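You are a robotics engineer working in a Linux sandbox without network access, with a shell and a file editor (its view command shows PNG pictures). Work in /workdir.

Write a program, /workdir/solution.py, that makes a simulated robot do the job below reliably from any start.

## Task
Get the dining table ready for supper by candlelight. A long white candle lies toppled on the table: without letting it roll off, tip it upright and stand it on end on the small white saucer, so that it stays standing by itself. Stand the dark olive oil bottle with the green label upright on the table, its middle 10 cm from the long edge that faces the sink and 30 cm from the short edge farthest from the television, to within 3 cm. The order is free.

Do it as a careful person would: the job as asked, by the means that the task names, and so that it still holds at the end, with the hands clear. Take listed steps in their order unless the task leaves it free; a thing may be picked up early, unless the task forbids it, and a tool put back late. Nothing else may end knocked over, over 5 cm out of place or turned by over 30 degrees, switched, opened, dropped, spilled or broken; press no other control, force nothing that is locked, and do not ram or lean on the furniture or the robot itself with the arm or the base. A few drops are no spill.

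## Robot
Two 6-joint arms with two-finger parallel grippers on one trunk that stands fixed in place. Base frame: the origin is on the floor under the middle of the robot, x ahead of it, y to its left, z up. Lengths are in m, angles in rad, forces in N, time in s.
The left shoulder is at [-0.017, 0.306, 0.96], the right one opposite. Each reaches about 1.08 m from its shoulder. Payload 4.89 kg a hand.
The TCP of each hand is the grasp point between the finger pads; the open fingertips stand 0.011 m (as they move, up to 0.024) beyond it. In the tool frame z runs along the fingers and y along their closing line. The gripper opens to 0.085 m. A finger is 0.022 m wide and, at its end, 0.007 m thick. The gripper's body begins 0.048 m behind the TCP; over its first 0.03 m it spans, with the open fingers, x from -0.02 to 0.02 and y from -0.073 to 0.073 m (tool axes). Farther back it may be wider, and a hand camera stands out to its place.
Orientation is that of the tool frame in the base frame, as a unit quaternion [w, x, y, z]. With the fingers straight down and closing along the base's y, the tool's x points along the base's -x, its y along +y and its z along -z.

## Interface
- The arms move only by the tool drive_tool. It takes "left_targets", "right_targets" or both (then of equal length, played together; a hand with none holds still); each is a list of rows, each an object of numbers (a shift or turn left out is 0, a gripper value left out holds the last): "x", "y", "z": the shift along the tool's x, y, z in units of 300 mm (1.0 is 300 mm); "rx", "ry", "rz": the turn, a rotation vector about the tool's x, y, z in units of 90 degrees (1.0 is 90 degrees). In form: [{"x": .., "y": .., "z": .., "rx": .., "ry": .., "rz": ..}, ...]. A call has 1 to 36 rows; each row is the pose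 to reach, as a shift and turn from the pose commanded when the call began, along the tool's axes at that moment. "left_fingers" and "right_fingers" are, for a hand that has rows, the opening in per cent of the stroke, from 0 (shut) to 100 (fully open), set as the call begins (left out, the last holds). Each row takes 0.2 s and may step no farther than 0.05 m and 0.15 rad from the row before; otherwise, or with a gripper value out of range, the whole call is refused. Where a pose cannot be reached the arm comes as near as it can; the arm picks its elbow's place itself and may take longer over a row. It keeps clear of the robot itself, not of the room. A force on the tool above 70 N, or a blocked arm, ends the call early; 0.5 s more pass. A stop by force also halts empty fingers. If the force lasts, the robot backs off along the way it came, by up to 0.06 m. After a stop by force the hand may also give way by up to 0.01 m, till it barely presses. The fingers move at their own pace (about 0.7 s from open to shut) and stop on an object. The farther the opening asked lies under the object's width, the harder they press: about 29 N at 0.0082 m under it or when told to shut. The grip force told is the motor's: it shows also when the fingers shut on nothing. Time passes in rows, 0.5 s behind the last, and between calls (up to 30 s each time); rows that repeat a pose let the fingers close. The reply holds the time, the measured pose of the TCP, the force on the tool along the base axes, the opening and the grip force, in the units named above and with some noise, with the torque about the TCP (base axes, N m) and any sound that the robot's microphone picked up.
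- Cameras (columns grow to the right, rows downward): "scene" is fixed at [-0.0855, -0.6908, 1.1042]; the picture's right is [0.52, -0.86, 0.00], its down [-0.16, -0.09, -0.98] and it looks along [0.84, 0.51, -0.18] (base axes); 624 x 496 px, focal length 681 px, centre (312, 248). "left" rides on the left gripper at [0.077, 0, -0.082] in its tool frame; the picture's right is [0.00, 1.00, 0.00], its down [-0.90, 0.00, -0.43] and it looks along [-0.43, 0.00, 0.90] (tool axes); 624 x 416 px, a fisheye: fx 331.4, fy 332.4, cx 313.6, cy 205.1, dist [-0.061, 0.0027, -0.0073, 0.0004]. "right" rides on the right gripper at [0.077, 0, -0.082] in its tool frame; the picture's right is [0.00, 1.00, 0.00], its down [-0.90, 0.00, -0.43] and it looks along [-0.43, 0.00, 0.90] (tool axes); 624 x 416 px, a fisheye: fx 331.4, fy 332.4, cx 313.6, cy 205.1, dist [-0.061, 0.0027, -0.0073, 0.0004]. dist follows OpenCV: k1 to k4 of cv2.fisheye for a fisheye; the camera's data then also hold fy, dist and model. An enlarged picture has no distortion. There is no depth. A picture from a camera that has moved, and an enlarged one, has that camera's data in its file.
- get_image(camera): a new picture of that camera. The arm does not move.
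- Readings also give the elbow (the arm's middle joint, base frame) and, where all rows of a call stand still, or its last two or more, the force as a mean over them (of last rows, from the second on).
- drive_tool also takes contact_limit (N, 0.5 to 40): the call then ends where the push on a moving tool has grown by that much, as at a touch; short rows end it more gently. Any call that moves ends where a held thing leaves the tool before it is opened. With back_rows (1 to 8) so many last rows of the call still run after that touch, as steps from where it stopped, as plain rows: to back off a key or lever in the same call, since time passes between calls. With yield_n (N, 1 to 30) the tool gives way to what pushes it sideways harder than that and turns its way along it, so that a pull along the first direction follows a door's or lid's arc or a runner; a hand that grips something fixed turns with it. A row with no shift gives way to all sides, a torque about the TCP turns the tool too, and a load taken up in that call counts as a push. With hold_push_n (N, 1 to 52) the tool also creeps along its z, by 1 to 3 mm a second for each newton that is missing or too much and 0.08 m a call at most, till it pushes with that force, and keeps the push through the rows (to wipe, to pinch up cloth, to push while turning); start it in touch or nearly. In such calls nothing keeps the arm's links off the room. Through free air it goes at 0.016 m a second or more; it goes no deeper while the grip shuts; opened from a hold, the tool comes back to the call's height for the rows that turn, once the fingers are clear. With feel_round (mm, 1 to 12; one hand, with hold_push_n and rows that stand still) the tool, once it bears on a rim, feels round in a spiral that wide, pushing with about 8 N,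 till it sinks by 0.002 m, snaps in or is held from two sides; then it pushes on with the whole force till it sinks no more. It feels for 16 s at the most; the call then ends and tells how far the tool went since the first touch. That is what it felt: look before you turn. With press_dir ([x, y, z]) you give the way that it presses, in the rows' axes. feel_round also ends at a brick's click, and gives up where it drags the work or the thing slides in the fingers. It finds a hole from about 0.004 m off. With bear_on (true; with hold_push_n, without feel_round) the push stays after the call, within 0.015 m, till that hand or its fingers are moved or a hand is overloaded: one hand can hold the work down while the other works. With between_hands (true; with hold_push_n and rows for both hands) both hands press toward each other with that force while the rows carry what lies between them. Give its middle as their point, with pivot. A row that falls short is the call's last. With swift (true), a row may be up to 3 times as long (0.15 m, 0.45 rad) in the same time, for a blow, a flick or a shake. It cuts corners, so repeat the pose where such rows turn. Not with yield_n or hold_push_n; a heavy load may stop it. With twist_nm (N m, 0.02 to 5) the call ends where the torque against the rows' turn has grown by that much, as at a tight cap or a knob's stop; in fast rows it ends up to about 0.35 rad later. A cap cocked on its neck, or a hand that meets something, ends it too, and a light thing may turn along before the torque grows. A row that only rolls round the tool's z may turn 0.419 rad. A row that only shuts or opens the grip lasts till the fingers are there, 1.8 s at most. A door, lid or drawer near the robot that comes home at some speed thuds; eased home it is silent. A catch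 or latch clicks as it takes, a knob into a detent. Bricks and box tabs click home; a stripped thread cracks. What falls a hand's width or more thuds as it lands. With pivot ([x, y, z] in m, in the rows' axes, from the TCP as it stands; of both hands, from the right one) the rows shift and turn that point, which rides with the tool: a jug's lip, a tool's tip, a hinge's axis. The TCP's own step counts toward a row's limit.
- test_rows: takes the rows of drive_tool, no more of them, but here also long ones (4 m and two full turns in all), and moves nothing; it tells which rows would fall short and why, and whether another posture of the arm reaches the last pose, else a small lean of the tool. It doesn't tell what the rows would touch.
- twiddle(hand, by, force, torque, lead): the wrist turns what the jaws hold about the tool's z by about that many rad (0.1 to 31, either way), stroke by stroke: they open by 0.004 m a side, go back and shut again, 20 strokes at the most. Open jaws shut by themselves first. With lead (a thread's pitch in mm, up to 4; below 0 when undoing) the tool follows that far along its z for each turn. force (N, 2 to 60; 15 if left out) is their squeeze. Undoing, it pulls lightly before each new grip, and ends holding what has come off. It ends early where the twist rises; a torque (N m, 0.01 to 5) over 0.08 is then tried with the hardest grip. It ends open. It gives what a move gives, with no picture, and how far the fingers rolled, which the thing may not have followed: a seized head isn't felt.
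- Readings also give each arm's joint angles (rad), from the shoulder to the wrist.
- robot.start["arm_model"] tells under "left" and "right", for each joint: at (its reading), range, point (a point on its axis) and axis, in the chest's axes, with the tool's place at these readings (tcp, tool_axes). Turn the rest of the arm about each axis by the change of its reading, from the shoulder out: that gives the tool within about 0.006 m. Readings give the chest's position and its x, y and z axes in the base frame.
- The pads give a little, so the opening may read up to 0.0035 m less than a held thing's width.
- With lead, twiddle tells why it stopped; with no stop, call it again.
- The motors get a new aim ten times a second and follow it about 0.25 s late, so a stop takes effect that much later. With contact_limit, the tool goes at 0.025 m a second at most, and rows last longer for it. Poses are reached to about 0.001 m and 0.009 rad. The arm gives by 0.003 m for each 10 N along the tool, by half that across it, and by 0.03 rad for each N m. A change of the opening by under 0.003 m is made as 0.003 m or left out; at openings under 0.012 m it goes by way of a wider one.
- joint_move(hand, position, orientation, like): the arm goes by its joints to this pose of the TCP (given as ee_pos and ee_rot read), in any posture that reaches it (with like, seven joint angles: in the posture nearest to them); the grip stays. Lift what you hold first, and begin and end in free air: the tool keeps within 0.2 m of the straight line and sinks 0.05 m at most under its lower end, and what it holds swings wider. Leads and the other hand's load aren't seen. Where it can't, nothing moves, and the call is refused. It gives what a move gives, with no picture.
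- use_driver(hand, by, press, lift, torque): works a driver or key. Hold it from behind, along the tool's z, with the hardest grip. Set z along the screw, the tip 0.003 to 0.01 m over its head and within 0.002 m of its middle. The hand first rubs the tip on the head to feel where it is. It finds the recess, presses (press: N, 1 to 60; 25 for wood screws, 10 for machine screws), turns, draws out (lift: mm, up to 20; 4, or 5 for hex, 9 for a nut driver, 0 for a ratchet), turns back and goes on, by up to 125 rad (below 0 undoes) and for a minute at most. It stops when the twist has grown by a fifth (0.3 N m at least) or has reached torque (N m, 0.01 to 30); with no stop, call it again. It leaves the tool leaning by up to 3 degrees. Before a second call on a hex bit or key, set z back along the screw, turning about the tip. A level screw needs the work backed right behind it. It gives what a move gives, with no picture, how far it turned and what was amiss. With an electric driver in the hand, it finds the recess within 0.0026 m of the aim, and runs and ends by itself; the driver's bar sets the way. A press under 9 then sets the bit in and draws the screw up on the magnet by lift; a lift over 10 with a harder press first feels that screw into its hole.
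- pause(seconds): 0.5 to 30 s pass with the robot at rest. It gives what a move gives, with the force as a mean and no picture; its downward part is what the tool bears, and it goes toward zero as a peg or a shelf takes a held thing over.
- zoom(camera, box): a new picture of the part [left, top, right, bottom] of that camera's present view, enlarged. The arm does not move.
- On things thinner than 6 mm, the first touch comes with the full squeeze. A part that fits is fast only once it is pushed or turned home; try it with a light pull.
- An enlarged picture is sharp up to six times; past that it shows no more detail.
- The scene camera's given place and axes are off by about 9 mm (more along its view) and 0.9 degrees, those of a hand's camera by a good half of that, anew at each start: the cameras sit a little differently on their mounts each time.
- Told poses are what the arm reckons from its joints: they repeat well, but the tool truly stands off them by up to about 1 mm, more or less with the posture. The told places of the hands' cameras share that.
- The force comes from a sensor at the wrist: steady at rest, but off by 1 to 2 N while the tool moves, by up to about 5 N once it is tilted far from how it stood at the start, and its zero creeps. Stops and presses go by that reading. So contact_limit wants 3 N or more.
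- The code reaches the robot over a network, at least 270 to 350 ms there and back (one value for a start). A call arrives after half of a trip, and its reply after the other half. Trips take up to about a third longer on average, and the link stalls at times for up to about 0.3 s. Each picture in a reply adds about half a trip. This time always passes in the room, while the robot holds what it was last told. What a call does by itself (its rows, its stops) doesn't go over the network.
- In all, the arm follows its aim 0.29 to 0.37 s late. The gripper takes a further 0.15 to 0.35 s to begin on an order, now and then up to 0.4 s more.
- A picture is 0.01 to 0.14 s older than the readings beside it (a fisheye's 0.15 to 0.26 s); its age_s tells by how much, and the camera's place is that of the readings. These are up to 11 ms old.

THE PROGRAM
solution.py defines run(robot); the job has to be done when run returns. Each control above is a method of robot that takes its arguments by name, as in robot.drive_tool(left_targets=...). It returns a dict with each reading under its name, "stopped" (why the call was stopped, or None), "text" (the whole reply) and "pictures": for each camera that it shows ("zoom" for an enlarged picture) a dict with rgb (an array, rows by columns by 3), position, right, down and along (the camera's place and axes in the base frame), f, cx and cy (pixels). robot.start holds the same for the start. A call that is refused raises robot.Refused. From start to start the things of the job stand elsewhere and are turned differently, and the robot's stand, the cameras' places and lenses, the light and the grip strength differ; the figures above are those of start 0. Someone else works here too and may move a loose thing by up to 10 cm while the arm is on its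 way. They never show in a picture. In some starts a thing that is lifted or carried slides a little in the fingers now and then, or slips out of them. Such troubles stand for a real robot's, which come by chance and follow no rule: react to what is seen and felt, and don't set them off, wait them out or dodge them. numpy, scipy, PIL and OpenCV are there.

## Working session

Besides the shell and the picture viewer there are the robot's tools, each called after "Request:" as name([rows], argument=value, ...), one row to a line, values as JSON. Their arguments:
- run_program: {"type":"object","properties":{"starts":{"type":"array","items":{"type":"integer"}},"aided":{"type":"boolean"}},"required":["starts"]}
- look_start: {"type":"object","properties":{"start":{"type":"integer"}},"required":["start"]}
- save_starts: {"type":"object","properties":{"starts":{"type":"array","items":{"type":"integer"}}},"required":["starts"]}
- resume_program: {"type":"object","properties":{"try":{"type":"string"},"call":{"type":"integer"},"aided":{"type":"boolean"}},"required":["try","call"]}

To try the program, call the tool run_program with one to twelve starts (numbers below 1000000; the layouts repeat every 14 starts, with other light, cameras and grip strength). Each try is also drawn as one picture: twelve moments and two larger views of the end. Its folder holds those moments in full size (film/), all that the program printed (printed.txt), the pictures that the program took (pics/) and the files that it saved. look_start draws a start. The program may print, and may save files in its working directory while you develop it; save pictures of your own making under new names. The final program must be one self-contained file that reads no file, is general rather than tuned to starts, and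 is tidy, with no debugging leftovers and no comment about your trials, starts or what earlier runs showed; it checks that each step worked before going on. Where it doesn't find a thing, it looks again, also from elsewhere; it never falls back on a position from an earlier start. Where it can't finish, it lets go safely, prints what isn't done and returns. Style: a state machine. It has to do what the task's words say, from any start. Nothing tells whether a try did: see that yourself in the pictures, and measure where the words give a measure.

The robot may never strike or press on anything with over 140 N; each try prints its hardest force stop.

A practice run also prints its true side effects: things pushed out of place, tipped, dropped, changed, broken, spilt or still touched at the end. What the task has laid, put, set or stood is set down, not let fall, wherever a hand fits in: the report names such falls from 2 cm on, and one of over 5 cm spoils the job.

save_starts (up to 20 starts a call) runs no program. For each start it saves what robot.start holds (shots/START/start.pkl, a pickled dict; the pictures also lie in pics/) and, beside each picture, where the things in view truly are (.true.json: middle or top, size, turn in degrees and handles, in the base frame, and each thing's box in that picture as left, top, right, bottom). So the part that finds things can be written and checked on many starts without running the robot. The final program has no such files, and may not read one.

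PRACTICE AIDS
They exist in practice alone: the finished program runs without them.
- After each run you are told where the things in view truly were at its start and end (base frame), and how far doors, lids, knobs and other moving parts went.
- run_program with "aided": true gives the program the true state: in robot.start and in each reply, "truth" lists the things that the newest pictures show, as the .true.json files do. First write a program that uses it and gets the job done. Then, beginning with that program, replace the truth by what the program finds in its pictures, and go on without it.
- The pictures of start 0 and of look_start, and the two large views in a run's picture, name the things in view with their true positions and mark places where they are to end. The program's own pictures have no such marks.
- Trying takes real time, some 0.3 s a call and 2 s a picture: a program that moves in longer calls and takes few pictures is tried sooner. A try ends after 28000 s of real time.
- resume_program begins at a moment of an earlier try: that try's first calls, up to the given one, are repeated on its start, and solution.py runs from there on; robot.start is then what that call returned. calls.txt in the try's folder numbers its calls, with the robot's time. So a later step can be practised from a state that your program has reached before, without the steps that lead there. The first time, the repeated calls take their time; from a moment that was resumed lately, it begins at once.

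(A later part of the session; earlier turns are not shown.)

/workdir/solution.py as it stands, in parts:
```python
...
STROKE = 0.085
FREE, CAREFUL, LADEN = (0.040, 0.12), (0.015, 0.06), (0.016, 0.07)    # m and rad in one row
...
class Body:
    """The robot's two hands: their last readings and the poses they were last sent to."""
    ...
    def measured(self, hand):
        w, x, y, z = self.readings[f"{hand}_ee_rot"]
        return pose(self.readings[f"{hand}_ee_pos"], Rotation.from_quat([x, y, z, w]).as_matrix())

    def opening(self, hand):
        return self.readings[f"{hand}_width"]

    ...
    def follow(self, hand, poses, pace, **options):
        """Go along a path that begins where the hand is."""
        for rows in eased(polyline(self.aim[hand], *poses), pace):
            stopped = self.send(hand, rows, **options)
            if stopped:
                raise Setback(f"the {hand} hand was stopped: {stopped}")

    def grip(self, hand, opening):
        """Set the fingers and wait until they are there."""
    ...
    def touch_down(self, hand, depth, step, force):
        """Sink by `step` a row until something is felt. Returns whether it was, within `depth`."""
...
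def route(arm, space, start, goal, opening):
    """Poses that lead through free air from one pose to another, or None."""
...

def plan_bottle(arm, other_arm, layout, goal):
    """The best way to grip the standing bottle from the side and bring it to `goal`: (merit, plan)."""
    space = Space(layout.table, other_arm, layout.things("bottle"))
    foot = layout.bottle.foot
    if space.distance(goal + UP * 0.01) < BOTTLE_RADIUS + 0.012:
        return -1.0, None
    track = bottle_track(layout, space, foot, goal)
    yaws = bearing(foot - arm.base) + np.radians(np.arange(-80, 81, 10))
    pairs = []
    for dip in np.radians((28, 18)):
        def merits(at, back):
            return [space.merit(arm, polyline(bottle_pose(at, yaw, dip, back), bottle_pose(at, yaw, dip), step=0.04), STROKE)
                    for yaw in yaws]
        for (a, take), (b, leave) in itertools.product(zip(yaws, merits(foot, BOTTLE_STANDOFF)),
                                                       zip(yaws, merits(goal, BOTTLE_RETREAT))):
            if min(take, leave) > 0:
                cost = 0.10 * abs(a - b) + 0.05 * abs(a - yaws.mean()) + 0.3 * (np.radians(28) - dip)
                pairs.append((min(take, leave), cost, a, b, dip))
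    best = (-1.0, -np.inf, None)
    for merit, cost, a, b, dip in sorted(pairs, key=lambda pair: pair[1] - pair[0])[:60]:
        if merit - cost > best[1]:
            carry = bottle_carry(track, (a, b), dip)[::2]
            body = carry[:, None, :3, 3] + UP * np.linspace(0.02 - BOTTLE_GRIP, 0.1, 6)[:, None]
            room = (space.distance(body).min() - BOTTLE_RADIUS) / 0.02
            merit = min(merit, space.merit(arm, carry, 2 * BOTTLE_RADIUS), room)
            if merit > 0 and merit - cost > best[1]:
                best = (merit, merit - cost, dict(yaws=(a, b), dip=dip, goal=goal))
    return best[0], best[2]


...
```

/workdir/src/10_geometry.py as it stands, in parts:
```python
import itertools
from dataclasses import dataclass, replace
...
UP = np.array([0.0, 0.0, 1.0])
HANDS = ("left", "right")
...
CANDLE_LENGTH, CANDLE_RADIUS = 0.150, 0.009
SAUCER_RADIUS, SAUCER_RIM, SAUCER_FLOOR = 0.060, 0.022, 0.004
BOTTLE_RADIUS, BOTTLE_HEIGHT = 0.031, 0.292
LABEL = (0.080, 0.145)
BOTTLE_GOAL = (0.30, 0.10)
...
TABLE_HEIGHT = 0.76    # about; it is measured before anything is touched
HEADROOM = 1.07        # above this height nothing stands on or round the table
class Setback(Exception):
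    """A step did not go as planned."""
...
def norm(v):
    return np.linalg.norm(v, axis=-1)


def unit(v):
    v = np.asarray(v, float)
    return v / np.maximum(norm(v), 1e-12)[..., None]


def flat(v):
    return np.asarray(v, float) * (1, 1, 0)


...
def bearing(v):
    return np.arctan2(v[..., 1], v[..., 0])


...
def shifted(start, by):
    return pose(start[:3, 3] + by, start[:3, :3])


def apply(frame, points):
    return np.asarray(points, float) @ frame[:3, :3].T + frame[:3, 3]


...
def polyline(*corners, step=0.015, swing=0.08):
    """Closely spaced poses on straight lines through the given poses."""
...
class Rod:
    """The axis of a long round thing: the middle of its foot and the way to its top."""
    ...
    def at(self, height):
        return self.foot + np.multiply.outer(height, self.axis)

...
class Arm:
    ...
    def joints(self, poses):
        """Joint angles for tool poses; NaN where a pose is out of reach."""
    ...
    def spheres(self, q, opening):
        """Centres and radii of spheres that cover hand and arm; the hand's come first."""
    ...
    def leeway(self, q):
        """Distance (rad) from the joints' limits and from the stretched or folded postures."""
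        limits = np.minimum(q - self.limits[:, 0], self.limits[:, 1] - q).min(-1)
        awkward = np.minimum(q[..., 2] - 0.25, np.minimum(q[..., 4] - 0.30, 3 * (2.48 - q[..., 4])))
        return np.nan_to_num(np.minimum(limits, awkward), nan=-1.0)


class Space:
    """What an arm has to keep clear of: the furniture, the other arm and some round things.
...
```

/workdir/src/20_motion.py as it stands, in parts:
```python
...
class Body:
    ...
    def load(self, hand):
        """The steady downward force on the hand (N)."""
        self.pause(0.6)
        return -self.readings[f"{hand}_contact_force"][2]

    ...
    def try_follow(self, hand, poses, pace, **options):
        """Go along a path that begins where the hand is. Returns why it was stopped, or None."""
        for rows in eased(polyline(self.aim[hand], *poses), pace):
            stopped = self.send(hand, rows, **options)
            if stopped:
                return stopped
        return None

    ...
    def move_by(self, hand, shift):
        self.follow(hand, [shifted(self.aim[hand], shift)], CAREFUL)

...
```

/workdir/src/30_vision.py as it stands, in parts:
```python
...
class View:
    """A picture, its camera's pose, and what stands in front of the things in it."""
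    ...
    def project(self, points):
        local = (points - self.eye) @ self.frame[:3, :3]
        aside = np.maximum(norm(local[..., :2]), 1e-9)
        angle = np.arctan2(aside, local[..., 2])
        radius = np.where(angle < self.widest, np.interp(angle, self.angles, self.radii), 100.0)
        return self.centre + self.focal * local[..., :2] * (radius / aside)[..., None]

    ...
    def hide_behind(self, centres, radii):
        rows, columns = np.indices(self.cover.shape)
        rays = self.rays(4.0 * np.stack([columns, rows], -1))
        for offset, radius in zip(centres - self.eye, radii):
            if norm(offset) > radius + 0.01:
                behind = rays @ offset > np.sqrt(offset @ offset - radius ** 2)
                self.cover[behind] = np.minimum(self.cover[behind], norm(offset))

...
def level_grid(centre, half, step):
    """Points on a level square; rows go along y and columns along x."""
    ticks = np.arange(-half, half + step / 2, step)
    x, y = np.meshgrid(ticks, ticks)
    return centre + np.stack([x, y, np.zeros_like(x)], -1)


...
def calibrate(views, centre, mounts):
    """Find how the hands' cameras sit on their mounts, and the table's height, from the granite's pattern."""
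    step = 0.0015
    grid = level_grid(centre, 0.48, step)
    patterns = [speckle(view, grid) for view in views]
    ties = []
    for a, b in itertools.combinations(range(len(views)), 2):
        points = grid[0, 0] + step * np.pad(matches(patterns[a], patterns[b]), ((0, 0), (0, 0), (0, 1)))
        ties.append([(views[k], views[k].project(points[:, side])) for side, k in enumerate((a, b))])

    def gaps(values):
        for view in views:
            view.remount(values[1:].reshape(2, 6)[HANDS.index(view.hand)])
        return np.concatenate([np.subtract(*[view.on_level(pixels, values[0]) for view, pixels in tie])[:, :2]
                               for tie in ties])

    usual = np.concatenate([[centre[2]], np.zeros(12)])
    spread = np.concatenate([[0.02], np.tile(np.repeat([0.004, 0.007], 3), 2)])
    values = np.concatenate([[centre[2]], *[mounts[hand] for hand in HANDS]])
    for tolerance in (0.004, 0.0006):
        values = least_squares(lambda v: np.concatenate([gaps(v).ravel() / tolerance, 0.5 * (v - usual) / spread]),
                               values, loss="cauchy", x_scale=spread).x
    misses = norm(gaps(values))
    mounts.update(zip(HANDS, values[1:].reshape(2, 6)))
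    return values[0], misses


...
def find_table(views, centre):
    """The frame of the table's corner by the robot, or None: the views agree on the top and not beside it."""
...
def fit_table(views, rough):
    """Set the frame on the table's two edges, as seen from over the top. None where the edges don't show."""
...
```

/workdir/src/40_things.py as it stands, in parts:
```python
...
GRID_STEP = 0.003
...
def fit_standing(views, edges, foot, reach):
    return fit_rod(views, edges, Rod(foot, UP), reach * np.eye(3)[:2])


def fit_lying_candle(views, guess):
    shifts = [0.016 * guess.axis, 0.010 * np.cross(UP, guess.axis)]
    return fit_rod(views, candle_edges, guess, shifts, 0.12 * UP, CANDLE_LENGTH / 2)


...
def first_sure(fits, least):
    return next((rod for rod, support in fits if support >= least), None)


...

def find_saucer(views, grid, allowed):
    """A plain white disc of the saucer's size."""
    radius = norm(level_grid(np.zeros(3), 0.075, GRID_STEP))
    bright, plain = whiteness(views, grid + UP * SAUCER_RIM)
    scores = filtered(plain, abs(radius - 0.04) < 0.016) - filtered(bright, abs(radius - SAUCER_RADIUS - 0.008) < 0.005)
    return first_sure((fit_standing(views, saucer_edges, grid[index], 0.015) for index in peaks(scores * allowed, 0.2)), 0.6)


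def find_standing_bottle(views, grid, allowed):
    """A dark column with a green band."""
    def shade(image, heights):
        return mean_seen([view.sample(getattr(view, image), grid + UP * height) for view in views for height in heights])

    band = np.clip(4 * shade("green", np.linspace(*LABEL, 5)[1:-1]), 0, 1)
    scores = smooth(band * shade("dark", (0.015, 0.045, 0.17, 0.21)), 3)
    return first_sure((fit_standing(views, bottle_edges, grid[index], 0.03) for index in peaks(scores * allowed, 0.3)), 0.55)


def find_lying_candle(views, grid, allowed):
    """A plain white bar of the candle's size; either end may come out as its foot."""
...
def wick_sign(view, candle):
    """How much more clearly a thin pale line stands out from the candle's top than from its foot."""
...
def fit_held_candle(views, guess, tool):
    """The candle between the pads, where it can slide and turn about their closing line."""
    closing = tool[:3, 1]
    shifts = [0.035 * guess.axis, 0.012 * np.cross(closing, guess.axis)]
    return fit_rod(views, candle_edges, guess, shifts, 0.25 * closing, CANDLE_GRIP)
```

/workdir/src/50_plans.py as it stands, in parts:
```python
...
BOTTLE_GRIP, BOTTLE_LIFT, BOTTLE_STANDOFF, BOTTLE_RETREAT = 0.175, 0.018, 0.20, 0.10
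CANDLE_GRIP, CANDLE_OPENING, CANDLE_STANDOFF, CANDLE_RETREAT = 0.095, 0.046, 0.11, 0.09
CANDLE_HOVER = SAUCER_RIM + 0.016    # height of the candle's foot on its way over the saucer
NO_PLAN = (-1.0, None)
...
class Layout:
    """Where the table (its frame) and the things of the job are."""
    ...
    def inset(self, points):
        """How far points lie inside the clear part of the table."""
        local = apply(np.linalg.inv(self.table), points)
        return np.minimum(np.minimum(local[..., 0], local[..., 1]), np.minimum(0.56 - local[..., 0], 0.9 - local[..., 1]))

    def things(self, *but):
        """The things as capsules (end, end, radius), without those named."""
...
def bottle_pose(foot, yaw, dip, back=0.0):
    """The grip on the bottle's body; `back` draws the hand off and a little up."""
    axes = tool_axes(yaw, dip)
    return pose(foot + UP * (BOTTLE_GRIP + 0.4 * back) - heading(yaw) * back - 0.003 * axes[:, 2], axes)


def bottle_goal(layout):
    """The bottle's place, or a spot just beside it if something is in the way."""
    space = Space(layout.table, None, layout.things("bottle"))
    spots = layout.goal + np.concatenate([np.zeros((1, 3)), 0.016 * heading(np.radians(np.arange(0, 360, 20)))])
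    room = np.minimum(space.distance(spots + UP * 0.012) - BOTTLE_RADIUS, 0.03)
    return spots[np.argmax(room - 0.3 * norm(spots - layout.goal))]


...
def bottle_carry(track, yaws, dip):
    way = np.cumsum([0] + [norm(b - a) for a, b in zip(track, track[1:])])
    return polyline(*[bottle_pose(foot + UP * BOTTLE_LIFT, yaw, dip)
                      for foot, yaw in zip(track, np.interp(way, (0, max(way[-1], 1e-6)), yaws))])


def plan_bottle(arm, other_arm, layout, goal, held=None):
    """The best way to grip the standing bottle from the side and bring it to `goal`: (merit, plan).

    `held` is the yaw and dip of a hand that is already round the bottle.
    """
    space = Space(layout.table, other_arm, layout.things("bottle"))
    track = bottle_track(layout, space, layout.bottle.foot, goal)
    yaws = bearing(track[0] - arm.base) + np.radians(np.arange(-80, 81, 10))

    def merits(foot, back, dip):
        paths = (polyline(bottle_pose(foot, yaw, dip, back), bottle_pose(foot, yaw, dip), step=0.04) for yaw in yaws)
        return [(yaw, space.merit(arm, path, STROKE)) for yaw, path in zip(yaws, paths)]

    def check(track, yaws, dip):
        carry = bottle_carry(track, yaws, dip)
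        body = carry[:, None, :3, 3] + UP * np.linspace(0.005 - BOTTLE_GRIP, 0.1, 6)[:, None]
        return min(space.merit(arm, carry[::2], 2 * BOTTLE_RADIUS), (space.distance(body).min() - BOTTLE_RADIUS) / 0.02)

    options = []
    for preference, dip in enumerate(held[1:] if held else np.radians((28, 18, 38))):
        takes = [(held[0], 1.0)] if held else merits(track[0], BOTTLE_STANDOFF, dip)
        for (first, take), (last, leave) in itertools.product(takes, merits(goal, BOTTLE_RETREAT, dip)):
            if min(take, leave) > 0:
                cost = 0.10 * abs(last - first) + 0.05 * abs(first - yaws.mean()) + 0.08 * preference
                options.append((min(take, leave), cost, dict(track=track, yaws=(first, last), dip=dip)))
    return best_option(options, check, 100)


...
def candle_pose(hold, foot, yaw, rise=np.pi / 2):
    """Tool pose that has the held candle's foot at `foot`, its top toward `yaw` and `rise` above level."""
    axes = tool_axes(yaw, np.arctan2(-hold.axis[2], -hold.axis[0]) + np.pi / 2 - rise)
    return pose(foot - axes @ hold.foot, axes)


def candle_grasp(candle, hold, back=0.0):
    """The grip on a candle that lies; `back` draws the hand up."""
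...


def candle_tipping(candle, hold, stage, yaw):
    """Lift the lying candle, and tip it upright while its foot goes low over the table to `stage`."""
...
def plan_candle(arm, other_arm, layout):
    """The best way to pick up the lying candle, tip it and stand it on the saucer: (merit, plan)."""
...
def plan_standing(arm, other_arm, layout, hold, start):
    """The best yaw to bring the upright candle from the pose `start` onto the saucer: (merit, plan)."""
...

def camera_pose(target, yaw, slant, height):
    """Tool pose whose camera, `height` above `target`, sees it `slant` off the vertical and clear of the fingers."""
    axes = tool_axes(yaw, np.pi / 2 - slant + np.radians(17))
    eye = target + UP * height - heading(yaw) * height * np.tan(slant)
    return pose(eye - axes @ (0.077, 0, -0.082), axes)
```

```bash
cd /workdir && cat >> src/30_vision.py <<'EOF'


class Eyes:
    """The cameras on the two hands."""

    def __init__(self, body):
        self.body, self.mounts = body, {hand: np.zeros(6) for hand in HANDS}

    def develop(self, hand, picture):
        view = View(hand, picture, self.mounts[hand])
        for arm in HANDS:
            view.hide_behind(*self.body.spheres(arm))
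        return view

    def look(self, hand):
        return self.develop(hand, self.body.robot.get_image(camera=hand)["pictures"][hand])

    def zoom(self, view, point, radius):
        """An enlarged picture of what lies round a point, for a view whose camera has not moved since."""
        middle, half = view.project(point), radius * view.focal[0] / norm(point - view.eye)
        box = np.clip([middle - half, middle + half], 0, view.size)
        if np.diff(box, axis=0).min() < 40:
            return view
        reply = self.body.robot.zoom(camera=view.hand, box=box.astype(int).ravel().tolist())
        return self.develop(view.hand, reply["pictures"]["zoom"])
EOF
cat > src/60_job.py <<'EOF'


# ------------------------------------------------------------------ the job

MOST_ROUNDS, MOST_SETBACKS = 12, 10
# Rounds of looks at the table: the place looked at (table frame), and each look's yaw and slant (degrees).
ROUNDS = (((0.15, 0.20), ((-80, 17), (0, 6), (80, 17), (0, 30))),
          ((0.22, 0.25), ((-50, 30), (50, 30), (-110, 8), (0, 15))),
          ((0.25, 0.45), ((-60, 15), (60, 15), (20, 35), (-20, 5))))


class Job:
    """The state machine. Each state does one step, checks it, and returns the next state."""

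    def __init__(self, robot):
        self.body = Body(robot)
        self.eyes = Eyes(self.body)
        self.layout = Layout()
        self.hand = self.watcher = None    # one hand works, the other lends its camera
        self.surveyed = False              # whether the things on the table have been looked for
        self.first_views = []              # pictures from which cameras and table are measured
        self.plan = None
        self.holding = None                # "bottle" or "candle"
        self.hold = None                   # the held candle in the tool frame
        self.trail = []                    # poses by which the held candle has come from the table
        self.idle_load = 0.0               # what the wrist reads while the table bears the bottle
        self.rounds = self.setbacks = 0

    def run(self):
        state = self.measure_table
        while state is not None:
            try:
                state = state()
            except (Setback, self.body.robot.Refused) as setback:
                print(f"{state.__name__}: {setback}")
                self.setbacks += 1
                state = self.recover if self.setbacks < MOST_SETBACKS + 3 else None
        for name, done in (("standing the candle on the saucer", self.candle_done()),
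                           ("standing the bottle in its place", self.bottle_done())):
            print(f"{'Done' if done else 'NOT done'}: {name}")

    # -------------------------------------------------------------- helpers

    @property
    def arm(self):
        return self.body.arms[self.hand]

    def other_arm(self, hand):
        return self.body.spheres(HANDS[hand == "left"])

    def space(self, hand, *but):
        return Space(self.layout.table, self.other_arm(hand), self.layout.things(*but) if self.surveyed else None)

    def try_travel(self, hand, goal):
        path = route(self.body.arms[hand], self.space(hand), self.body.aim[hand], goal, self.body.opening(hand))
        if path is not None:
            self.body.follow(hand, path, FREE)
        return path is not None

    def travel(self, goal):
        if not self.try_travel(self.hand, goal):
            raise Setback("there is no free way")

    def look_from(self, hand, target, yaw, slant, height=0.46):
        """A list with the picture taken from about there, or an empty one if the hand can't get there."""
        arm = self.body.arms[hand]
        for pull in np.arange(0, 0.3, 0.03):
            station = shifted(camera_pose(target, yaw, np.radians(slant), height), pull * unit(flat(arm.base - target)))
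            if self.space(hand).merit(arm, station[None], STROKE) > 0.3 and self.try_travel(hand, station):
                return [self.eyes.look(hand)]
        return []

    def post_watcher(self, swing=0.0, slant=52):
        """Put the idle hand where it sees the working hand from the side."""
        middle = apply(self.layout.table, (0.15, 0.18, 0))
        across = bearing(middle - self.arm.base) + np.sign(self.arm.base[1]) * (np.pi / 2 - swing)
        return self.look_from(self.watcher, middle, across, slant)

    def table_grid(self):
        grid = level_grid(apply(self.layout.table, (0.25, 0.38, 0)), 0.48, GRID_STEP)
        return grid, self.layout.inset(grid) > 0

    def shade(self, views):
        """Mark in the views what the bottle hides."""
        for view in views if self.layout.bottle is not None else ():
            view.hide_behind(self.layout.bottle.at(np.linspace(0.02, 0.27, 14)), np.full(14, BOTTLE_RADIUS + 0.004))
        return views

    def candle_done(self):
        candle, saucer = self.layout.candle, self.layout.saucer
        return (self.holding is None and candle is not None and saucer is not None and candle.lean < 0.1
                and norm(flat(candle.foot - saucer.foot)) < 0.035)

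    def bottle_done(self):
        bottle = self.layout.bottle
        return (self.holding is None and bottle is not None and bottle.lean < 0.1
                and norm(flat(bottle.foot - self.layout.goal)) < 0.022)

    def follow_things(self, views, *but):
        """Note where bottle and saucer are now, if someone has moved them. Returns the names of the moved."""
        moved = []
        for name, edges, find in (("bottle", bottle_edges, find_standing_bottle), ("saucer", saucer_edges, find_saucer)):
            known = getattr(self.layout, name)
            if name not in but and known is not None and known.lean < 0.1:
                near, support = fit_standing(views, edges, known.foot, 0.012)
                if support < 0.6 or norm(near.foot - known.foot) > 0.012:
                    found = find(views, *self.table_grid(), sure=0.75)
                    if found is not None and norm(found.foot - known.foot) > 0.02:
                        setattr(self.layout, name, found)
                        moved.append(name)
            if name == "bottle" and name not in but:
                self.shade(views)
        return moved

    def look_ahead(self):
        """The working hand's picture, after making sure with both cameras that the way is as planned."""
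        views = [self.eyes.look(self.hand), self.eyes.look(self.watcher)]
        own = copy.deepcopy(views[0])
        moved = self.follow_things(views)
        if moved:
            raise Setback(f"the {moved[0]} has been moved")
        return own

    # -------------------------------------------------------------- looking

    def measure_table(self):
        """From high up, find the table's corner, and from it the hand that will work."""
        for hand in HANDS:
            self.body.move_by(hand, UP * max(HEADROOM + 0.09 - self.body.aim[hand][2, 3], 0))
        views = []
        for ahead, aside in ((0.80, 0.0), (0.85, 0.2), (0.85, -0.2), (1.0, 0.0)):
            middle = np.array([ahead, aside, TABLE_HEIGHT])
            for hand, side in sorted(zip(HANDS, (1, -1)), key=lambda pair: -pair[1] * aside):
                views += self.look_from(hand, middle + (0, 0.12 * side, 0), -0.3 * side, 35, 0.5)
            table = measure_table(views, middle, self.eyes.mounts)
            if table is not None:
                break
        else:
            raise Setback("the table's corner is not in sight")
        self.layout.table, self.first_views = table, views
        middle = apply(table, (0.2, 0.2, 0))
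        self.hand, self.watcher = sorted(HANDS, key=lambda hand: norm(middle - self.body.arms[hand].base))
        self.first_views += self.post_watcher()
        return self.inspect

    def inspect(self):
        """Look at the table from several sides until bottle, saucer and candle are found."""
        self.body.grip(self.hand, STROKE)
        for place, looks in ROUNDS:
            middle = apply(self.layout.table, (*place, 0))
            views = []
            for yaw, slant in looks:
                views += self.look_from(self.hand, middle, bearing(middle - self.arm.base) + np.radians(yaw), slant)
            if len(views) < 2:
                continue
            views.append(self.eyes.look(self.watcher))
            if not self.surveyed:
                table = measure_table(self.first_views + views, middle, self.eyes.mounts)
                if table is None:
                    continue
                self.layout.table = table
            if self.find_things(views):
                break
        if not self.surveyed:
            raise Setback("the table's edges don't show")
        return self.decide

    def find_things(self, views):
        """Fill the layout from views whose last two cameras are still in place. Returns whether all was found."""
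        layout, area = self.layout, self.table_grid()
        self.surveyed = True
        layout.bottle = find_standing_bottle(views, *area)
        layout.saucer = find_saucer(self.shade(views), *area)
        layout.candle = None
        if layout.saucer is not None:
            near = self.shade([self.eyes.zoom(view, layout.saucer.at(0.07), 0.13) for view in views[-2:]])
            layout.candle = first_sure([fit_standing(near, candle_edges, layout.saucer.at(SAUCER_FLOOR), 0.024)], 0.6)
        if layout.candle is None:
            layout.candle = self.wick_on_top(views[-2], find_lying_candle(views, *area))
        return None not in (layout.bottle, layout.saucer, layout.candle)

    def wick_on_top(self, view, candle):
        """The lying candle with its axis toward the wick, or None if a close look doesn't bear it out."""
        if candle is None:
            return None
        middle, sign = candle.at(CANDLE_LENGTH / 2), 0.0
        for yaw in (None, 0.0, 0.8, -0.8):
            views = [view] if yaw is None else self.look_from(self.hand, middle, bearing(middle - self.arm.base) + yaw, 8, 0.42)
            for near in self.shade([self.eyes.zoom(view, middle, 0.11) for view in views]):
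                seen, support = fit_lying_candle([near], candle)
                sign = wick_sign(near, seen) if support > 0.6 else 0.0
            if abs(sign) > 0.08:
                return candle if sign > 0 else Rod(candle.at(CANDLE_LENGTH), -candle.axis)
        return None

    def decide(self):
        """Choose the next thing to move, so that the other one can still be moved afterwards."""
        layout, other = self.layout, self.other_arm(self.hand)
        self.rounds += 1
        if self.rounds > MOST_ROUNDS or self.setbacks >= MOST_SETBACKS or layout.bottle is None:
            return None
        candle_due = None not in (layout.candle, layout.saucer) and not self.candle_done()
        choices = []
        if candle_due:
            merit, plan = plan_candle(self.arm, other, layout)
            if plan is not None and not self.bottle_done():
                after = replace(layout, candle=Rod(layout.saucer.at(SAUCER_FLOOR), UP))
                merit = min(merit, plan_bottle(self.arm, other, after, bottle_goal(after))[0])
            choices.append((merit, plan, self.reach_candle))
        if not self.bottle_done():
            merit, plan = plan_bottle(self.arm, other, layout, bottle_goal(layout))
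            if plan is not None and candle_due:
                merit = min(merit, plan_candle(self.arm, other, replace(layout, bottle=Rod(plan["track"][-1], UP)))[0])
            choices.append((merit, plan, self.reach_bottle))
        if candle_due and max(choice[0] for choice in choices) < 0.2:
            choices.append((*plan_aside(self.arm, other, layout), self.reach_bottle))
        _, self.plan, state = max((choice for choice in choices if choice[1] is not None),
                                  key=lambda choice: choice[0], default=(0, None, None))
        return state

    # -------------------------------------------------------------- the candle

    def reach_candle(self):
        """Come down over the candle in steps, making sure before each that it is still there."""
        layout, hold = self.layout, self.plan["hold"]
        self.body.grip(self.hand, self.plan["opening"])
        self.travel(candle_grasp(layout.candle, hold, CANDLE_STANDOFF))
        for back in (0.05, 0.012, 0.012):
            seen, support = fit_lying_candle([self.look_ahead()], layout.candle)
            if support < 0.6 or norm(seen.at([0, CANDLE_LENGTH]) - layout.candle.at([0, CANDLE_LENGTH])).max() > 0.010:
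                raise Setback("the candle is not where it was")
            layout.candle = seen
            self.body.follow(self.hand, [candle_grasp(seen, hold, back)], CAREFUL)
        return self.pick_candle

    def pick_candle(self):
        """Feel for the table with the fingertips, rise just clear of it and grip."""
        self.hold = self.plan["hold"]
        grasp = candle_grasp(self.layout.candle, self.hold)
        if not self.body.touch_down(self.hand, 0.026, 0.0007, 4) or self.body.aim[self.hand][2, 3] > grasp[2, 3] + 0.005:
            raise Setback("the fingers did not come down on the table")
        self.body.move_by(self.hand, UP * 0.0035)
        if abs(self.body.grip(self.hand, 0) - 2 * CANDLE_RADIUS) > 0.004:
            raise Setback("the fingers did not close on the candle")
        self.holding, self.trail = "candle", [self.body.aim[self.hand]]
        return self.tip_candle

    def carry_candle(self, poses):
        for part in np.array_split(poses, int(np.ceil(len(poses) / 6))):
            self.trail.append(self.body.aim[self.hand])
            stopped = self.body.try_follow(self.hand, part, LADEN)
            if self.body.opening(self.hand) < 2 * CANDLE_RADIUS - 0.006:
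                raise Setback("the candle has slipped out")
            if stopped:
                raise Setback(f"the hand was stopped: {stopped}")

    def see_held_candle(self):
        """See from the side how the candle sits in the fingers, and whether the saucer is still in its place."""
        tool = self.body.measured(self.hand)
        guess = self.hold.moved(tool)
        for swing in (None, 0.35, -0.3, 0.0):
            views = [self.eyes.look(self.watcher)] if swing is None else self.post_watcher(swing, 48)
            for view in views:
                self.follow_things([view, self.eyes.look(self.hand)])
                near = self.shade([self.eyes.zoom(view, guess.at(CANDLE_LENGTH / 2), 0.13)])
                seen, support = fit_held_candle(near, guess, tool)
                if support > 0.6:
                    self.hold = seen.moved(np.linalg.inv(tool))
                    return seen
        raise Setback("the candle is not to be seen in the fingers")

    def tip_candle(self):
        tipping = candle_tipping(self.layout.candle, self.hold, self.plan["stage"], self.plan["yaw"])
        self.carry_candle(tipping[:1])
        self.carry_candle(tipping[1:])
        return self.bring_candle

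    def bring_candle(self):
        """Bring the candle over the saucer's middle, until it is seen to hang plumb there."""
        for _ in range(6):
            seen = self.see_held_candle()
            target = self.layout.saucer.at(CANDLE_HOVER)
            if seen.lean < np.radians(1.5) and norm(flat(seen.foot - target)) < 0.005:
                return self.stand_candle
            righted = candle_pose(self.hold, flat(seen.foot) + UP * target[2], bearing(self.body.aim[self.hand][:3, 1]) - np.pi / 2)
            _, plan = plan_standing(self.arm, self.other_arm(self.hand), self.layout, self.hold, righted)
            if plan is None:
                raise Setback("the saucer can't be reached")
            self.carry_candle(np.array([righted, candle_pose(self.hold, target, plan["yaw"])]))
        raise Setback("the candle won't stay plumb in the fingers")

    def stand_candle(self):
        """Lower the candle till the saucer is felt, and let go only if it stands plumb on the saucer's floor."""
        def foot_height():
            return self.hold.moved(self.body.measured(self.hand)).foot[2] - self.layout.top - SAUCER_FLOOR

        self.body.move_by(self.hand, UP * min(0.010 - foot_height(), 0))
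        touched = self.body.touch_down(self.hand, 0.020, 0.0005, 3)
        seen = self.see_held_candle()
        if not touched or foot_height() > 0.007 or seen.lean > np.radians(3) or norm(flat(seen.foot - self.layout.saucer.foot)) > 0.016:
            self.body.move_by(self.hand, UP * 0.03)
            self.setbacks += 1
            if self.setbacks >= MOST_SETBACKS:
                raise Setback("the candle does not come to stand")
            return self.bring_candle
        self.body.grip(self.hand, 2 * CANDLE_RADIUS + 0.008)
        self.holding, self.layout.candle = None, seen
        self.body.grip(self.hand, CANDLE_OPENING)
        self.body.move_by(self.hand, -CANDLE_RETREAT * unit(flat(self.body.aim[self.hand][:3, 2])))
        return self.inspect

    # -------------------------------------------------------------- the bottle

    def reach_bottle(self):
        """Come at the bottle from the side in steps, making sure before each that it is still there."""
        layout, yaw, dip = self.layout, self.plan["yaws"][0], self.plan["dip"]
        self.travel(bottle_pose(layout.bottle.foot, yaw, dip, BOTTLE_STANDOFF))
        for back in (0.13, 0.07, 0.0):
            seen, support = fit_standing([self.look_ahead()], bottle_edges, layout.bottle.foot, 0.015)
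            if support < 0.5 or norm(seen.foot - layout.bottle.foot) > 0.016:
                raise Setback("the bottle is not where it was")
            layout.bottle = Rod((seen.foot + layout.bottle.foot) / 2, UP)
            self.body.follow(self.hand, [bottle_pose(layout.bottle.foot, yaw, dip, back)], CAREFUL)
        return self.pick_bottle

    def pick_bottle(self):
        """Grip the bottle and lift it just clear of the table; its weight shows that it has come along."""
        seen, support = fit_standing([self.eyes.look(self.hand)], bottle_edges, self.layout.bottle.foot, 0.010)
        if support < 0.4 or norm(seen.foot - self.layout.bottle.foot) > 0.012:
            raise Setback("the bottle is not between the fingers")
        self.idle_load = self.body.load(self.hand)
        if abs(self.body.grip(self.hand, 0) - 2 * BOTTLE_RADIUS) > 0.005:
            raise Setback("the fingers did not close on the bottle")
        self.holding = "bottle"
        self.body.move_by(self.hand, UP * BOTTLE_LIFT)
        return self.carry_bottle if self.bears_bottle() else self.regrip_bottle

    def bears_bottle(self):
        return self.body.load(self.hand) - self.idle_load > 0.6 * BOTTLE_WEIGHT

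    def grip_on_bottle(self):
        """Yaw and dip of the working hand, and the place on the table under the bottle that it holds."""
        tool = self.body.aim[self.hand]
        foot = flat(tool[:3, 3] + 0.003 * tool[:3, 2]) + UP * self.layout.top
        return bearing(tool[:3, 2]), -np.arcsin(tool[2, 2]), foot

    def carry_bottle(self):
        """Carry the bottle to its place a stretch at a time; it is never dragged if it slides in the fingers."""
        goal, kept = self.plan["track"][-1], self.layout.saucer
        for _ in range(20):
            yaw, dip, foot = self.grip_on_bottle()
            if norm(flat(foot - goal)) < 0.003:
                return self.set_bottle
            self.layout.bottle = Rod(foot, UP)
            if self.follow_things(self.shade([self.eyes.look(self.watcher)]), "bottle"):
                raise Setback("the saucer has been moved")
            carry = bottle_carry(self.plan["track"], self.plan["yaws"], dip)
            here = np.argmin(norm(flat(carry[:, :3, 3] - foot)))
            stopped = self.body.try_follow(self.hand, carry[here:][:9][1:] if here + 1 < len(carry) else carry[-1:], LADEN, contact_limit=5)
            if not self.bears_bottle():
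                return self.regrip_bottle
            if stopped:
                raise Setback(f"the hand was stopped: {stopped}")
        raise Setback("the bottle does not get to its place")

    def put_down_bottle(self):
        """Lower the bottle until the table bears it, and open the fingers."""
        for _ in range(5):
            if not self.bears_bottle():
                break
            self.body.touch_down(self.hand, BOTTLE_LIFT + 0.006, 0.001, 4)
            self.body.move_by(self.hand, -UP * 0.0012)
        else:
            raise Setback("the table does not take the bottle's weight")
        self.layout.bottle = Rod(self.grip_on_bottle()[2], UP)
        self.body.grip(self.hand, STROKE)
        self.holding = None

    def regrip_bottle(self):
        """The bottle has slid down onto the table: let go, and take it again at the right height."""
        print("the bottle has slid in the fingers")
        self.setbacks += 1
        self.put_down_bottle()
        if self.setbacks >= MOST_SETBACKS:
            return self.recover
        yaw, dip, foot = self.grip_on_bottle()
        self.body.follow(self.hand, [bottle_pose(foot, yaw, dip)], CAREFUL)
        return self.pick_bottle

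    def set_bottle(self):
        self.put_down_bottle()
        yaw, dip, foot = self.grip_on_bottle()
        self.body.follow(self.hand, [bottle_pose(foot, yaw, dip, BOTTLE_RETREAT)], CAREFUL)
        return self.inspect

    # -------------------------------------------------------------- after a setback

    def recover(self):
        """Put down what the hand holds, rise clear of the things, and take a new look."""
        if self.hand is None:
            return self.measure_table if self.setbacks < 2 else None
        if self.holding == "bottle":
            self.put_down_bottle()
        if self.holding == "candle":
            if self.body.opening(self.hand) > CANDLE_RADIUS:
                self.body.follow(self.hand, [*self.trail[:1:-1], shifted(self.trail[0], UP * 0.02)], LADEN)
                self.body.touch_down(self.hand, 0.026, 0.0007, 4)
            self.holding = None
        if self.body.opening(self.hand) < self.plan_opening():
            self.body.grip(self.hand, self.plan_opening())
        here = self.body.aim[self.hand]
        heights = [height for height in np.arange(0.04, self.layout.top + 0.36 - here[2, 3], 0.04)
                   if self.arm.leeway(self.arm.joints(polyline(here, shifted(here, UP * height)))).min() > 0.03]
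        self.body.move_by(self.hand, UP * max(heights, default=0))
        if self.surveyed:
            self.follow_things([self.eyes.look(hand) for hand in HANDS])
        return self.inspect

    def plan_opening(self):
        return (self.plan or {}).get("opening", STROKE)


def run(robot):
    Job(robot).run()
EOF
python - <<'EOF'
s=open('/workdir/src/10_geometry.py').read()
s=s.replace("import itertools","import copy\nimport itertools").replace("LABEL = (","BOTTLE_WEIGHT = 8.5    # N\nLABEL = (")
open('/workdir/src/10_geometry.py','w').write(s)
s=open('/workdir/src/30_vision.py').read()
s=s.replace('''class Eyes:''','''def measure_table(views, centre, mounts):
    """Set the cameras' mounts right and return the table's frame, or None."""
    if len(views) < 2:
        return None
    top = calibrate(views, centre, mounts)
    rough = None if top is None else find_table(views, flat(centre) + UP * top)
    return None if rough is None else fit_table(views, rough)


class Eyes:''')
s=s.replace('''    misses = norm(gaps(values))
    mounts.update(zip(HANDS, values[1:].reshape(2, 6)))
    return values[0], misses''','''    if np.sum(norm(gaps(values)) < 0.002) < 20:
        return None
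    mounts.update(zip(HANDS, values[1:].reshape(2, 6)))
    return values[0]''')
s=s.replace('''    """Find how the hands' cameras sit on their mounts, and the table's height, from the granite's pattern."""''','''    """Find from the granite's pattern how the cameras sit on their mounts. Returns the table's height, or None."""''')
s=s.replace("usual = np.concatenate([[centre[2]], np.zeros(12)])","usual = np.concatenate([[TABLE_HEIGHT], np.zeros(12)])")
open('/workdir/src/30_vision.py','w').write(s)
s=open('/workdir/src/40_things.py').read()
s=s.replace("def find_saucer(views, grid, allowed):","def find_saucer(views, grid, allowed, sure=0.6):").replace("allowed, 0.2)), 0.6)","allowed, 0.2)), sure)")
s=s.replace("def find_standing_bottle(views, grid, allowed):","def find_standing_bottle(views, grid, allowed, sure=0.55):").replace("allowed, 0.3)), 0.55)","allowed, 0.3)), sure)")
s=s.replace("0.25 * closing, CANDLE_GRIP)","0.25 * closing, (tool[:3, 3] - guess.foot) @ guess.axis)")
open('/workdir/src/40_things.py','w').write(s)
s=open('/workdir/src/50_plans.py').read()
s=s.replace('''def camera_pose(''','''def plan_aside(arm, other_arm, layout):
    """The best way to set the bottle out of the candle's way for a while: (merit, plan)."""
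    plans = [NO_PLAN]
    for place in ((0.28, 0.42), (0.16, 0.46), (0.38, 0.36)):
        aside = replace(layout, bottle=Rod(apply(layout.table, (*place, 0)), UP))
        merit, plan = plan_bottle(arm, other_arm, layout, aside.bottle.foot)
        if plan is not None and norm(aside.bottle.foot - layout.bottle.foot) > 0.04:
            merit = min(merit, plan_candle(arm, other_arm, aside)[0])
            plans.append((merit, plan) if merit > 0 else NO_PLAN)
    return max(plans, key=lambda option: option[0])


def camera_pose(''')
s=s.replace('''def plan_bottle(arm, other_arm, layout, goal, held=None):
    """The best way to grip the standing bottle from the side and bring it to `goal`: (merit, plan).

    `held` is the yaw and dip of a hand that is already round the bottle.
    """''','''def plan_bottle(arm, other_arm, layout, goal):
    """The best way to grip the standing bottle from the side and bring it to `goal`: (merit, plan)."""''')
s=s.replace('''    for preference, dip in enumerate(held[1:] if held else np.radians((28, 18, 38))):
        takes = [(held[0], 1.0)] if held else merits(track[0], BOTTLE_STANDOFF, dip)
        for (first, take), (last, leave) in itertools.product(takes, merits(goal, BOTTLE_RETREAT, dip)):''','''    for preference, dip in enumerate(np.radians((28, 18, 38))):
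        takes, leaves = merits(track[0], BOTTLE_STANDOFF, dip), merits(goal, BOTTLE_RETREAT, dip)
        for (first, take), (last, leave) in itertools.product(takes, leaves):''')
open('/workdir/src/50_plans.py','w').write(s)
EOF
cat > src/dev_log.py <<'EOF'


import pickle, sys, traceback, time as _time
class Spy:
    """dev only: logs calls, pictures and (in aided runs) the truth"""
    def __init__(self, robot):
        self.robot, self.start, self.Refused, self.log, self.T, self.r, self.job, self.state = robot, robot.start, robot.Refused, [], {}, dict(robot.start), None, ''
        self.note(robot.start)
    def note(self, r):
        self.r.update(r)
        for t in r.get('truth', []): self.T[t['name'] + ('_top' if 'top' in t else '')] = t
    def __getattr__(self, name):
        def call(**k):
            r = getattr(self.robot, name)(**k); self.note(r)
            if name in ('get_image', 'zoom'):
                self.log.append(dict(tag=self.state, cam=k['camera'], zoom=name == 'zoom', pic=r['pictures']['zoom' if name == 'zoom' else k['camera']], truth=dict(self.T), mounts={h: m.copy() for h, m in self.job.eyes.mounts.items()}, table=self.job.layout.table, readings={k: v for k, v in self.r.items() if k not in ('pictures', 'truth', 'text', 'arm_model')}))
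            snd = [l for l in r['text'].split(chr(10)) if 'sound' in l or 'hear' in l or 'microphone' in l]
            if (r.get('stopped') and 'as much as was asked' not in r['stopped']) or snd: print('      !!', r['time'], name, r.get('stopped'), snd)
            return r
        return call
    def report(self):
        j = self.job; L = j.layout; T = self.T; o = []
        for n, N, h in (('bottle', 'olive oil bottle', .144), ('candle', 'candle', .075), ('saucer', 'saucer', .011)):
            rod = getattr(L, n)
            if n == 'candle' and j.holding == 'candle': rod = j.hold.moved(j.body.measured(j.hand))
            if n == 'bottle' and j.holding == 'bottle': rod = Rod(apply(j.body.measured(j.hand), (0, 0, .003)) - UP * BOTTLE_GRIP, UP)
            if N in T: o.append(n[0] + ' ' + (str((1000 * (np.array(T[N]['centre']) - rod.at(h))).round().astype(int)) if rod is not None else 'None ' + str(T[N]['centre'])) + ' t' + str(T[N].get('tilt')))
            else: o.append(n[0] + ' ' + (str(rod.at(h).round(3)) if rod is not None else 'None'))
        h = j.hand or 'left'
        return ' '.join(o) + f" w{self.r[h + '_width']} F{self.r[h + '_contact_force']}"


def run(robot):
    out = sys.stdout; sys.stdout = open('out.txt', 'w', buffering=1); spy = Spy(robot); job = spy.job = Job(spy)
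    def wrap_state(name):
        f = getattr(job, name)
        def g():
            spy.state = name; n = len(spy.log)
            try: return f()
            finally: print(f"{spy.r['time']:.0f} {name} pics {n}-{len(spy.log)}", spy.report())
        g.__name__ = name; setattr(job, name, g)
    for name in STATES: wrap_state(name)
    for name in ('fit_rod', 'wick_sign', 'plan_candle', 'plan_bottle', 'plan_standing'):
        def wrapper(*a, f=globals()[name], name=name, **k):
            r = f(*a, **k)
            if name == 'fit_rod': print('      fit', a[1].__name__, len(a[0]), 'moved', (1000 * (r[0].foot - a[2].foot)).round().astype(int), 'lean %.1f' % np.degrees(r[0].lean), 'support %.2f' % r[1])
            else: print('     ', name, np.round(r if name == 'wick_sign' else r[0], 2))
            return r
        globals()[name] = wrapper
    try: job.run()
    except Exception: traceback.print_exc(file=sys.stdout)
    finally:
        if job.layout.table is not None and 'saucer' in spy.T: print('saucer in table frame', apply(np.linalg.inv(job.layout.table), spy.T['saucer']['centre']).round(4), 'yaw', np.degrees(bearing(job.layout.table[:3, 0])).round(2), 'top', job.layout.top.round(4))
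        pickle.dump(spy.log, open('log.pkl', 'wb')); sys.stdout.close(); sys.stdout = out
STATES = 'measure_table inspect decide reach_candle pick_candle tip_candle bring_candle stand_candle reach_bottle pick_bottle carry_bottle regrip_bottle set_bottle recover'.split()
EOF
cat > build.sh <<'EOF'
#!/bin/bash
cd /workdir; cat src/[1-9]0_*.py > final.py
if [ "$1" = dev ]; then cat final.py src/dev_log.py > solution.py; else cp final.py solution.py; fi
python -m pyflakes final.py 2>/dev/null; python -c "import solution" && wc -l final.py
EOF
chmod +x build.sh; ./build.sh dev
```

```text
1477 final.py
```

Request:
run_program(starts=[13,9], aided=true)

```text
start 13: the program ran to its end; ended at 335 s after 165 calls; force stops 0; side effects: none; picture: runs/008_start13/film.png
truly, at the start (base frame, m): candle middle [0.86, 0.27, 0.769], turned -90.0 degrees; saucer top [0.75, 0.23, 0.764], turned -90.0 degrees; olive oil bottle middle [0.939, 0.402, 0.905], turned 64.0 degrees; dining table top [1.32, 0.59, 0.76], turned -90.0 degrees; olive oil bottle lid middle [0.94, 0.404, 1.045], turned 64.0 degrees; saucer middle [0.75, 0.23, 0.771], turned -90.0 degrees; woven place mat middle [0.835, 0.62, 0.761], its own corners [[0.66, 0.885, 0.761], [0.66, 0.355, 0.761], [1.01, 0.355, 0.761], [1.01, 0.885, 0.761]], 100% lying open
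truly, at the end (base frame, m): candle middle [0.751, 0.231, 0.839], turned -19.0 degrees; saucer top [0.75, 0.23, 0.764], turned -90.0 degrees; olive oil bottle middle [0.947, 0.225, 0.904], turned 52.0 degrees; dining table top [1.32, 0.59, 0.76], turned -90.0 degrees; olive oil bottle lid middle [0.947, 0.225, 1.043], turned 52.0 degrees; saucer middle [0.75, 0.23, 0.771], turned -90.0 degrees

start 9: the program ran to its end; ended at 245 s after 115 calls; force stops 0; side effects: none; picture: runs/008_start9/film.png
truly, at the start (base frame, m): candle middle [0.728, -0.346, 0.769], turned -135.0 degrees; saucer top [0.622, -0.297, 0.764], turned -135.0 degrees; olive oil bottle middle [0.881, -0.278, 0.905], turned -12.0 degrees; dining table top [1.28, -0.445, 0.76], turned -135.0 degrees; saucer middle [0.622, -0.297, 0.771], turned -135.0 degrees; olive oil bottle lid middle [0.882, -0.277, 1.045], turned -12.0 degrees
truly, at the end (base frame, m): candle middle [0.621, -0.296, 0.839], turned 118.0 degrees; saucer top [0.622, -0.297, 0.764], turned -135.0 degrees; olive oil bottle middle [0.76, -0.441, 0.904], turned -21.0 degrees; dining table top [1.28, -0.445, 0.76], turned -135.0 degrees; olive oil bottle lid middle [0.76, -0.441, 1.043], turned -21.0 degrees; saucer middle [0.622, -0.297, 0.771], turned -135.0 degrees
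```

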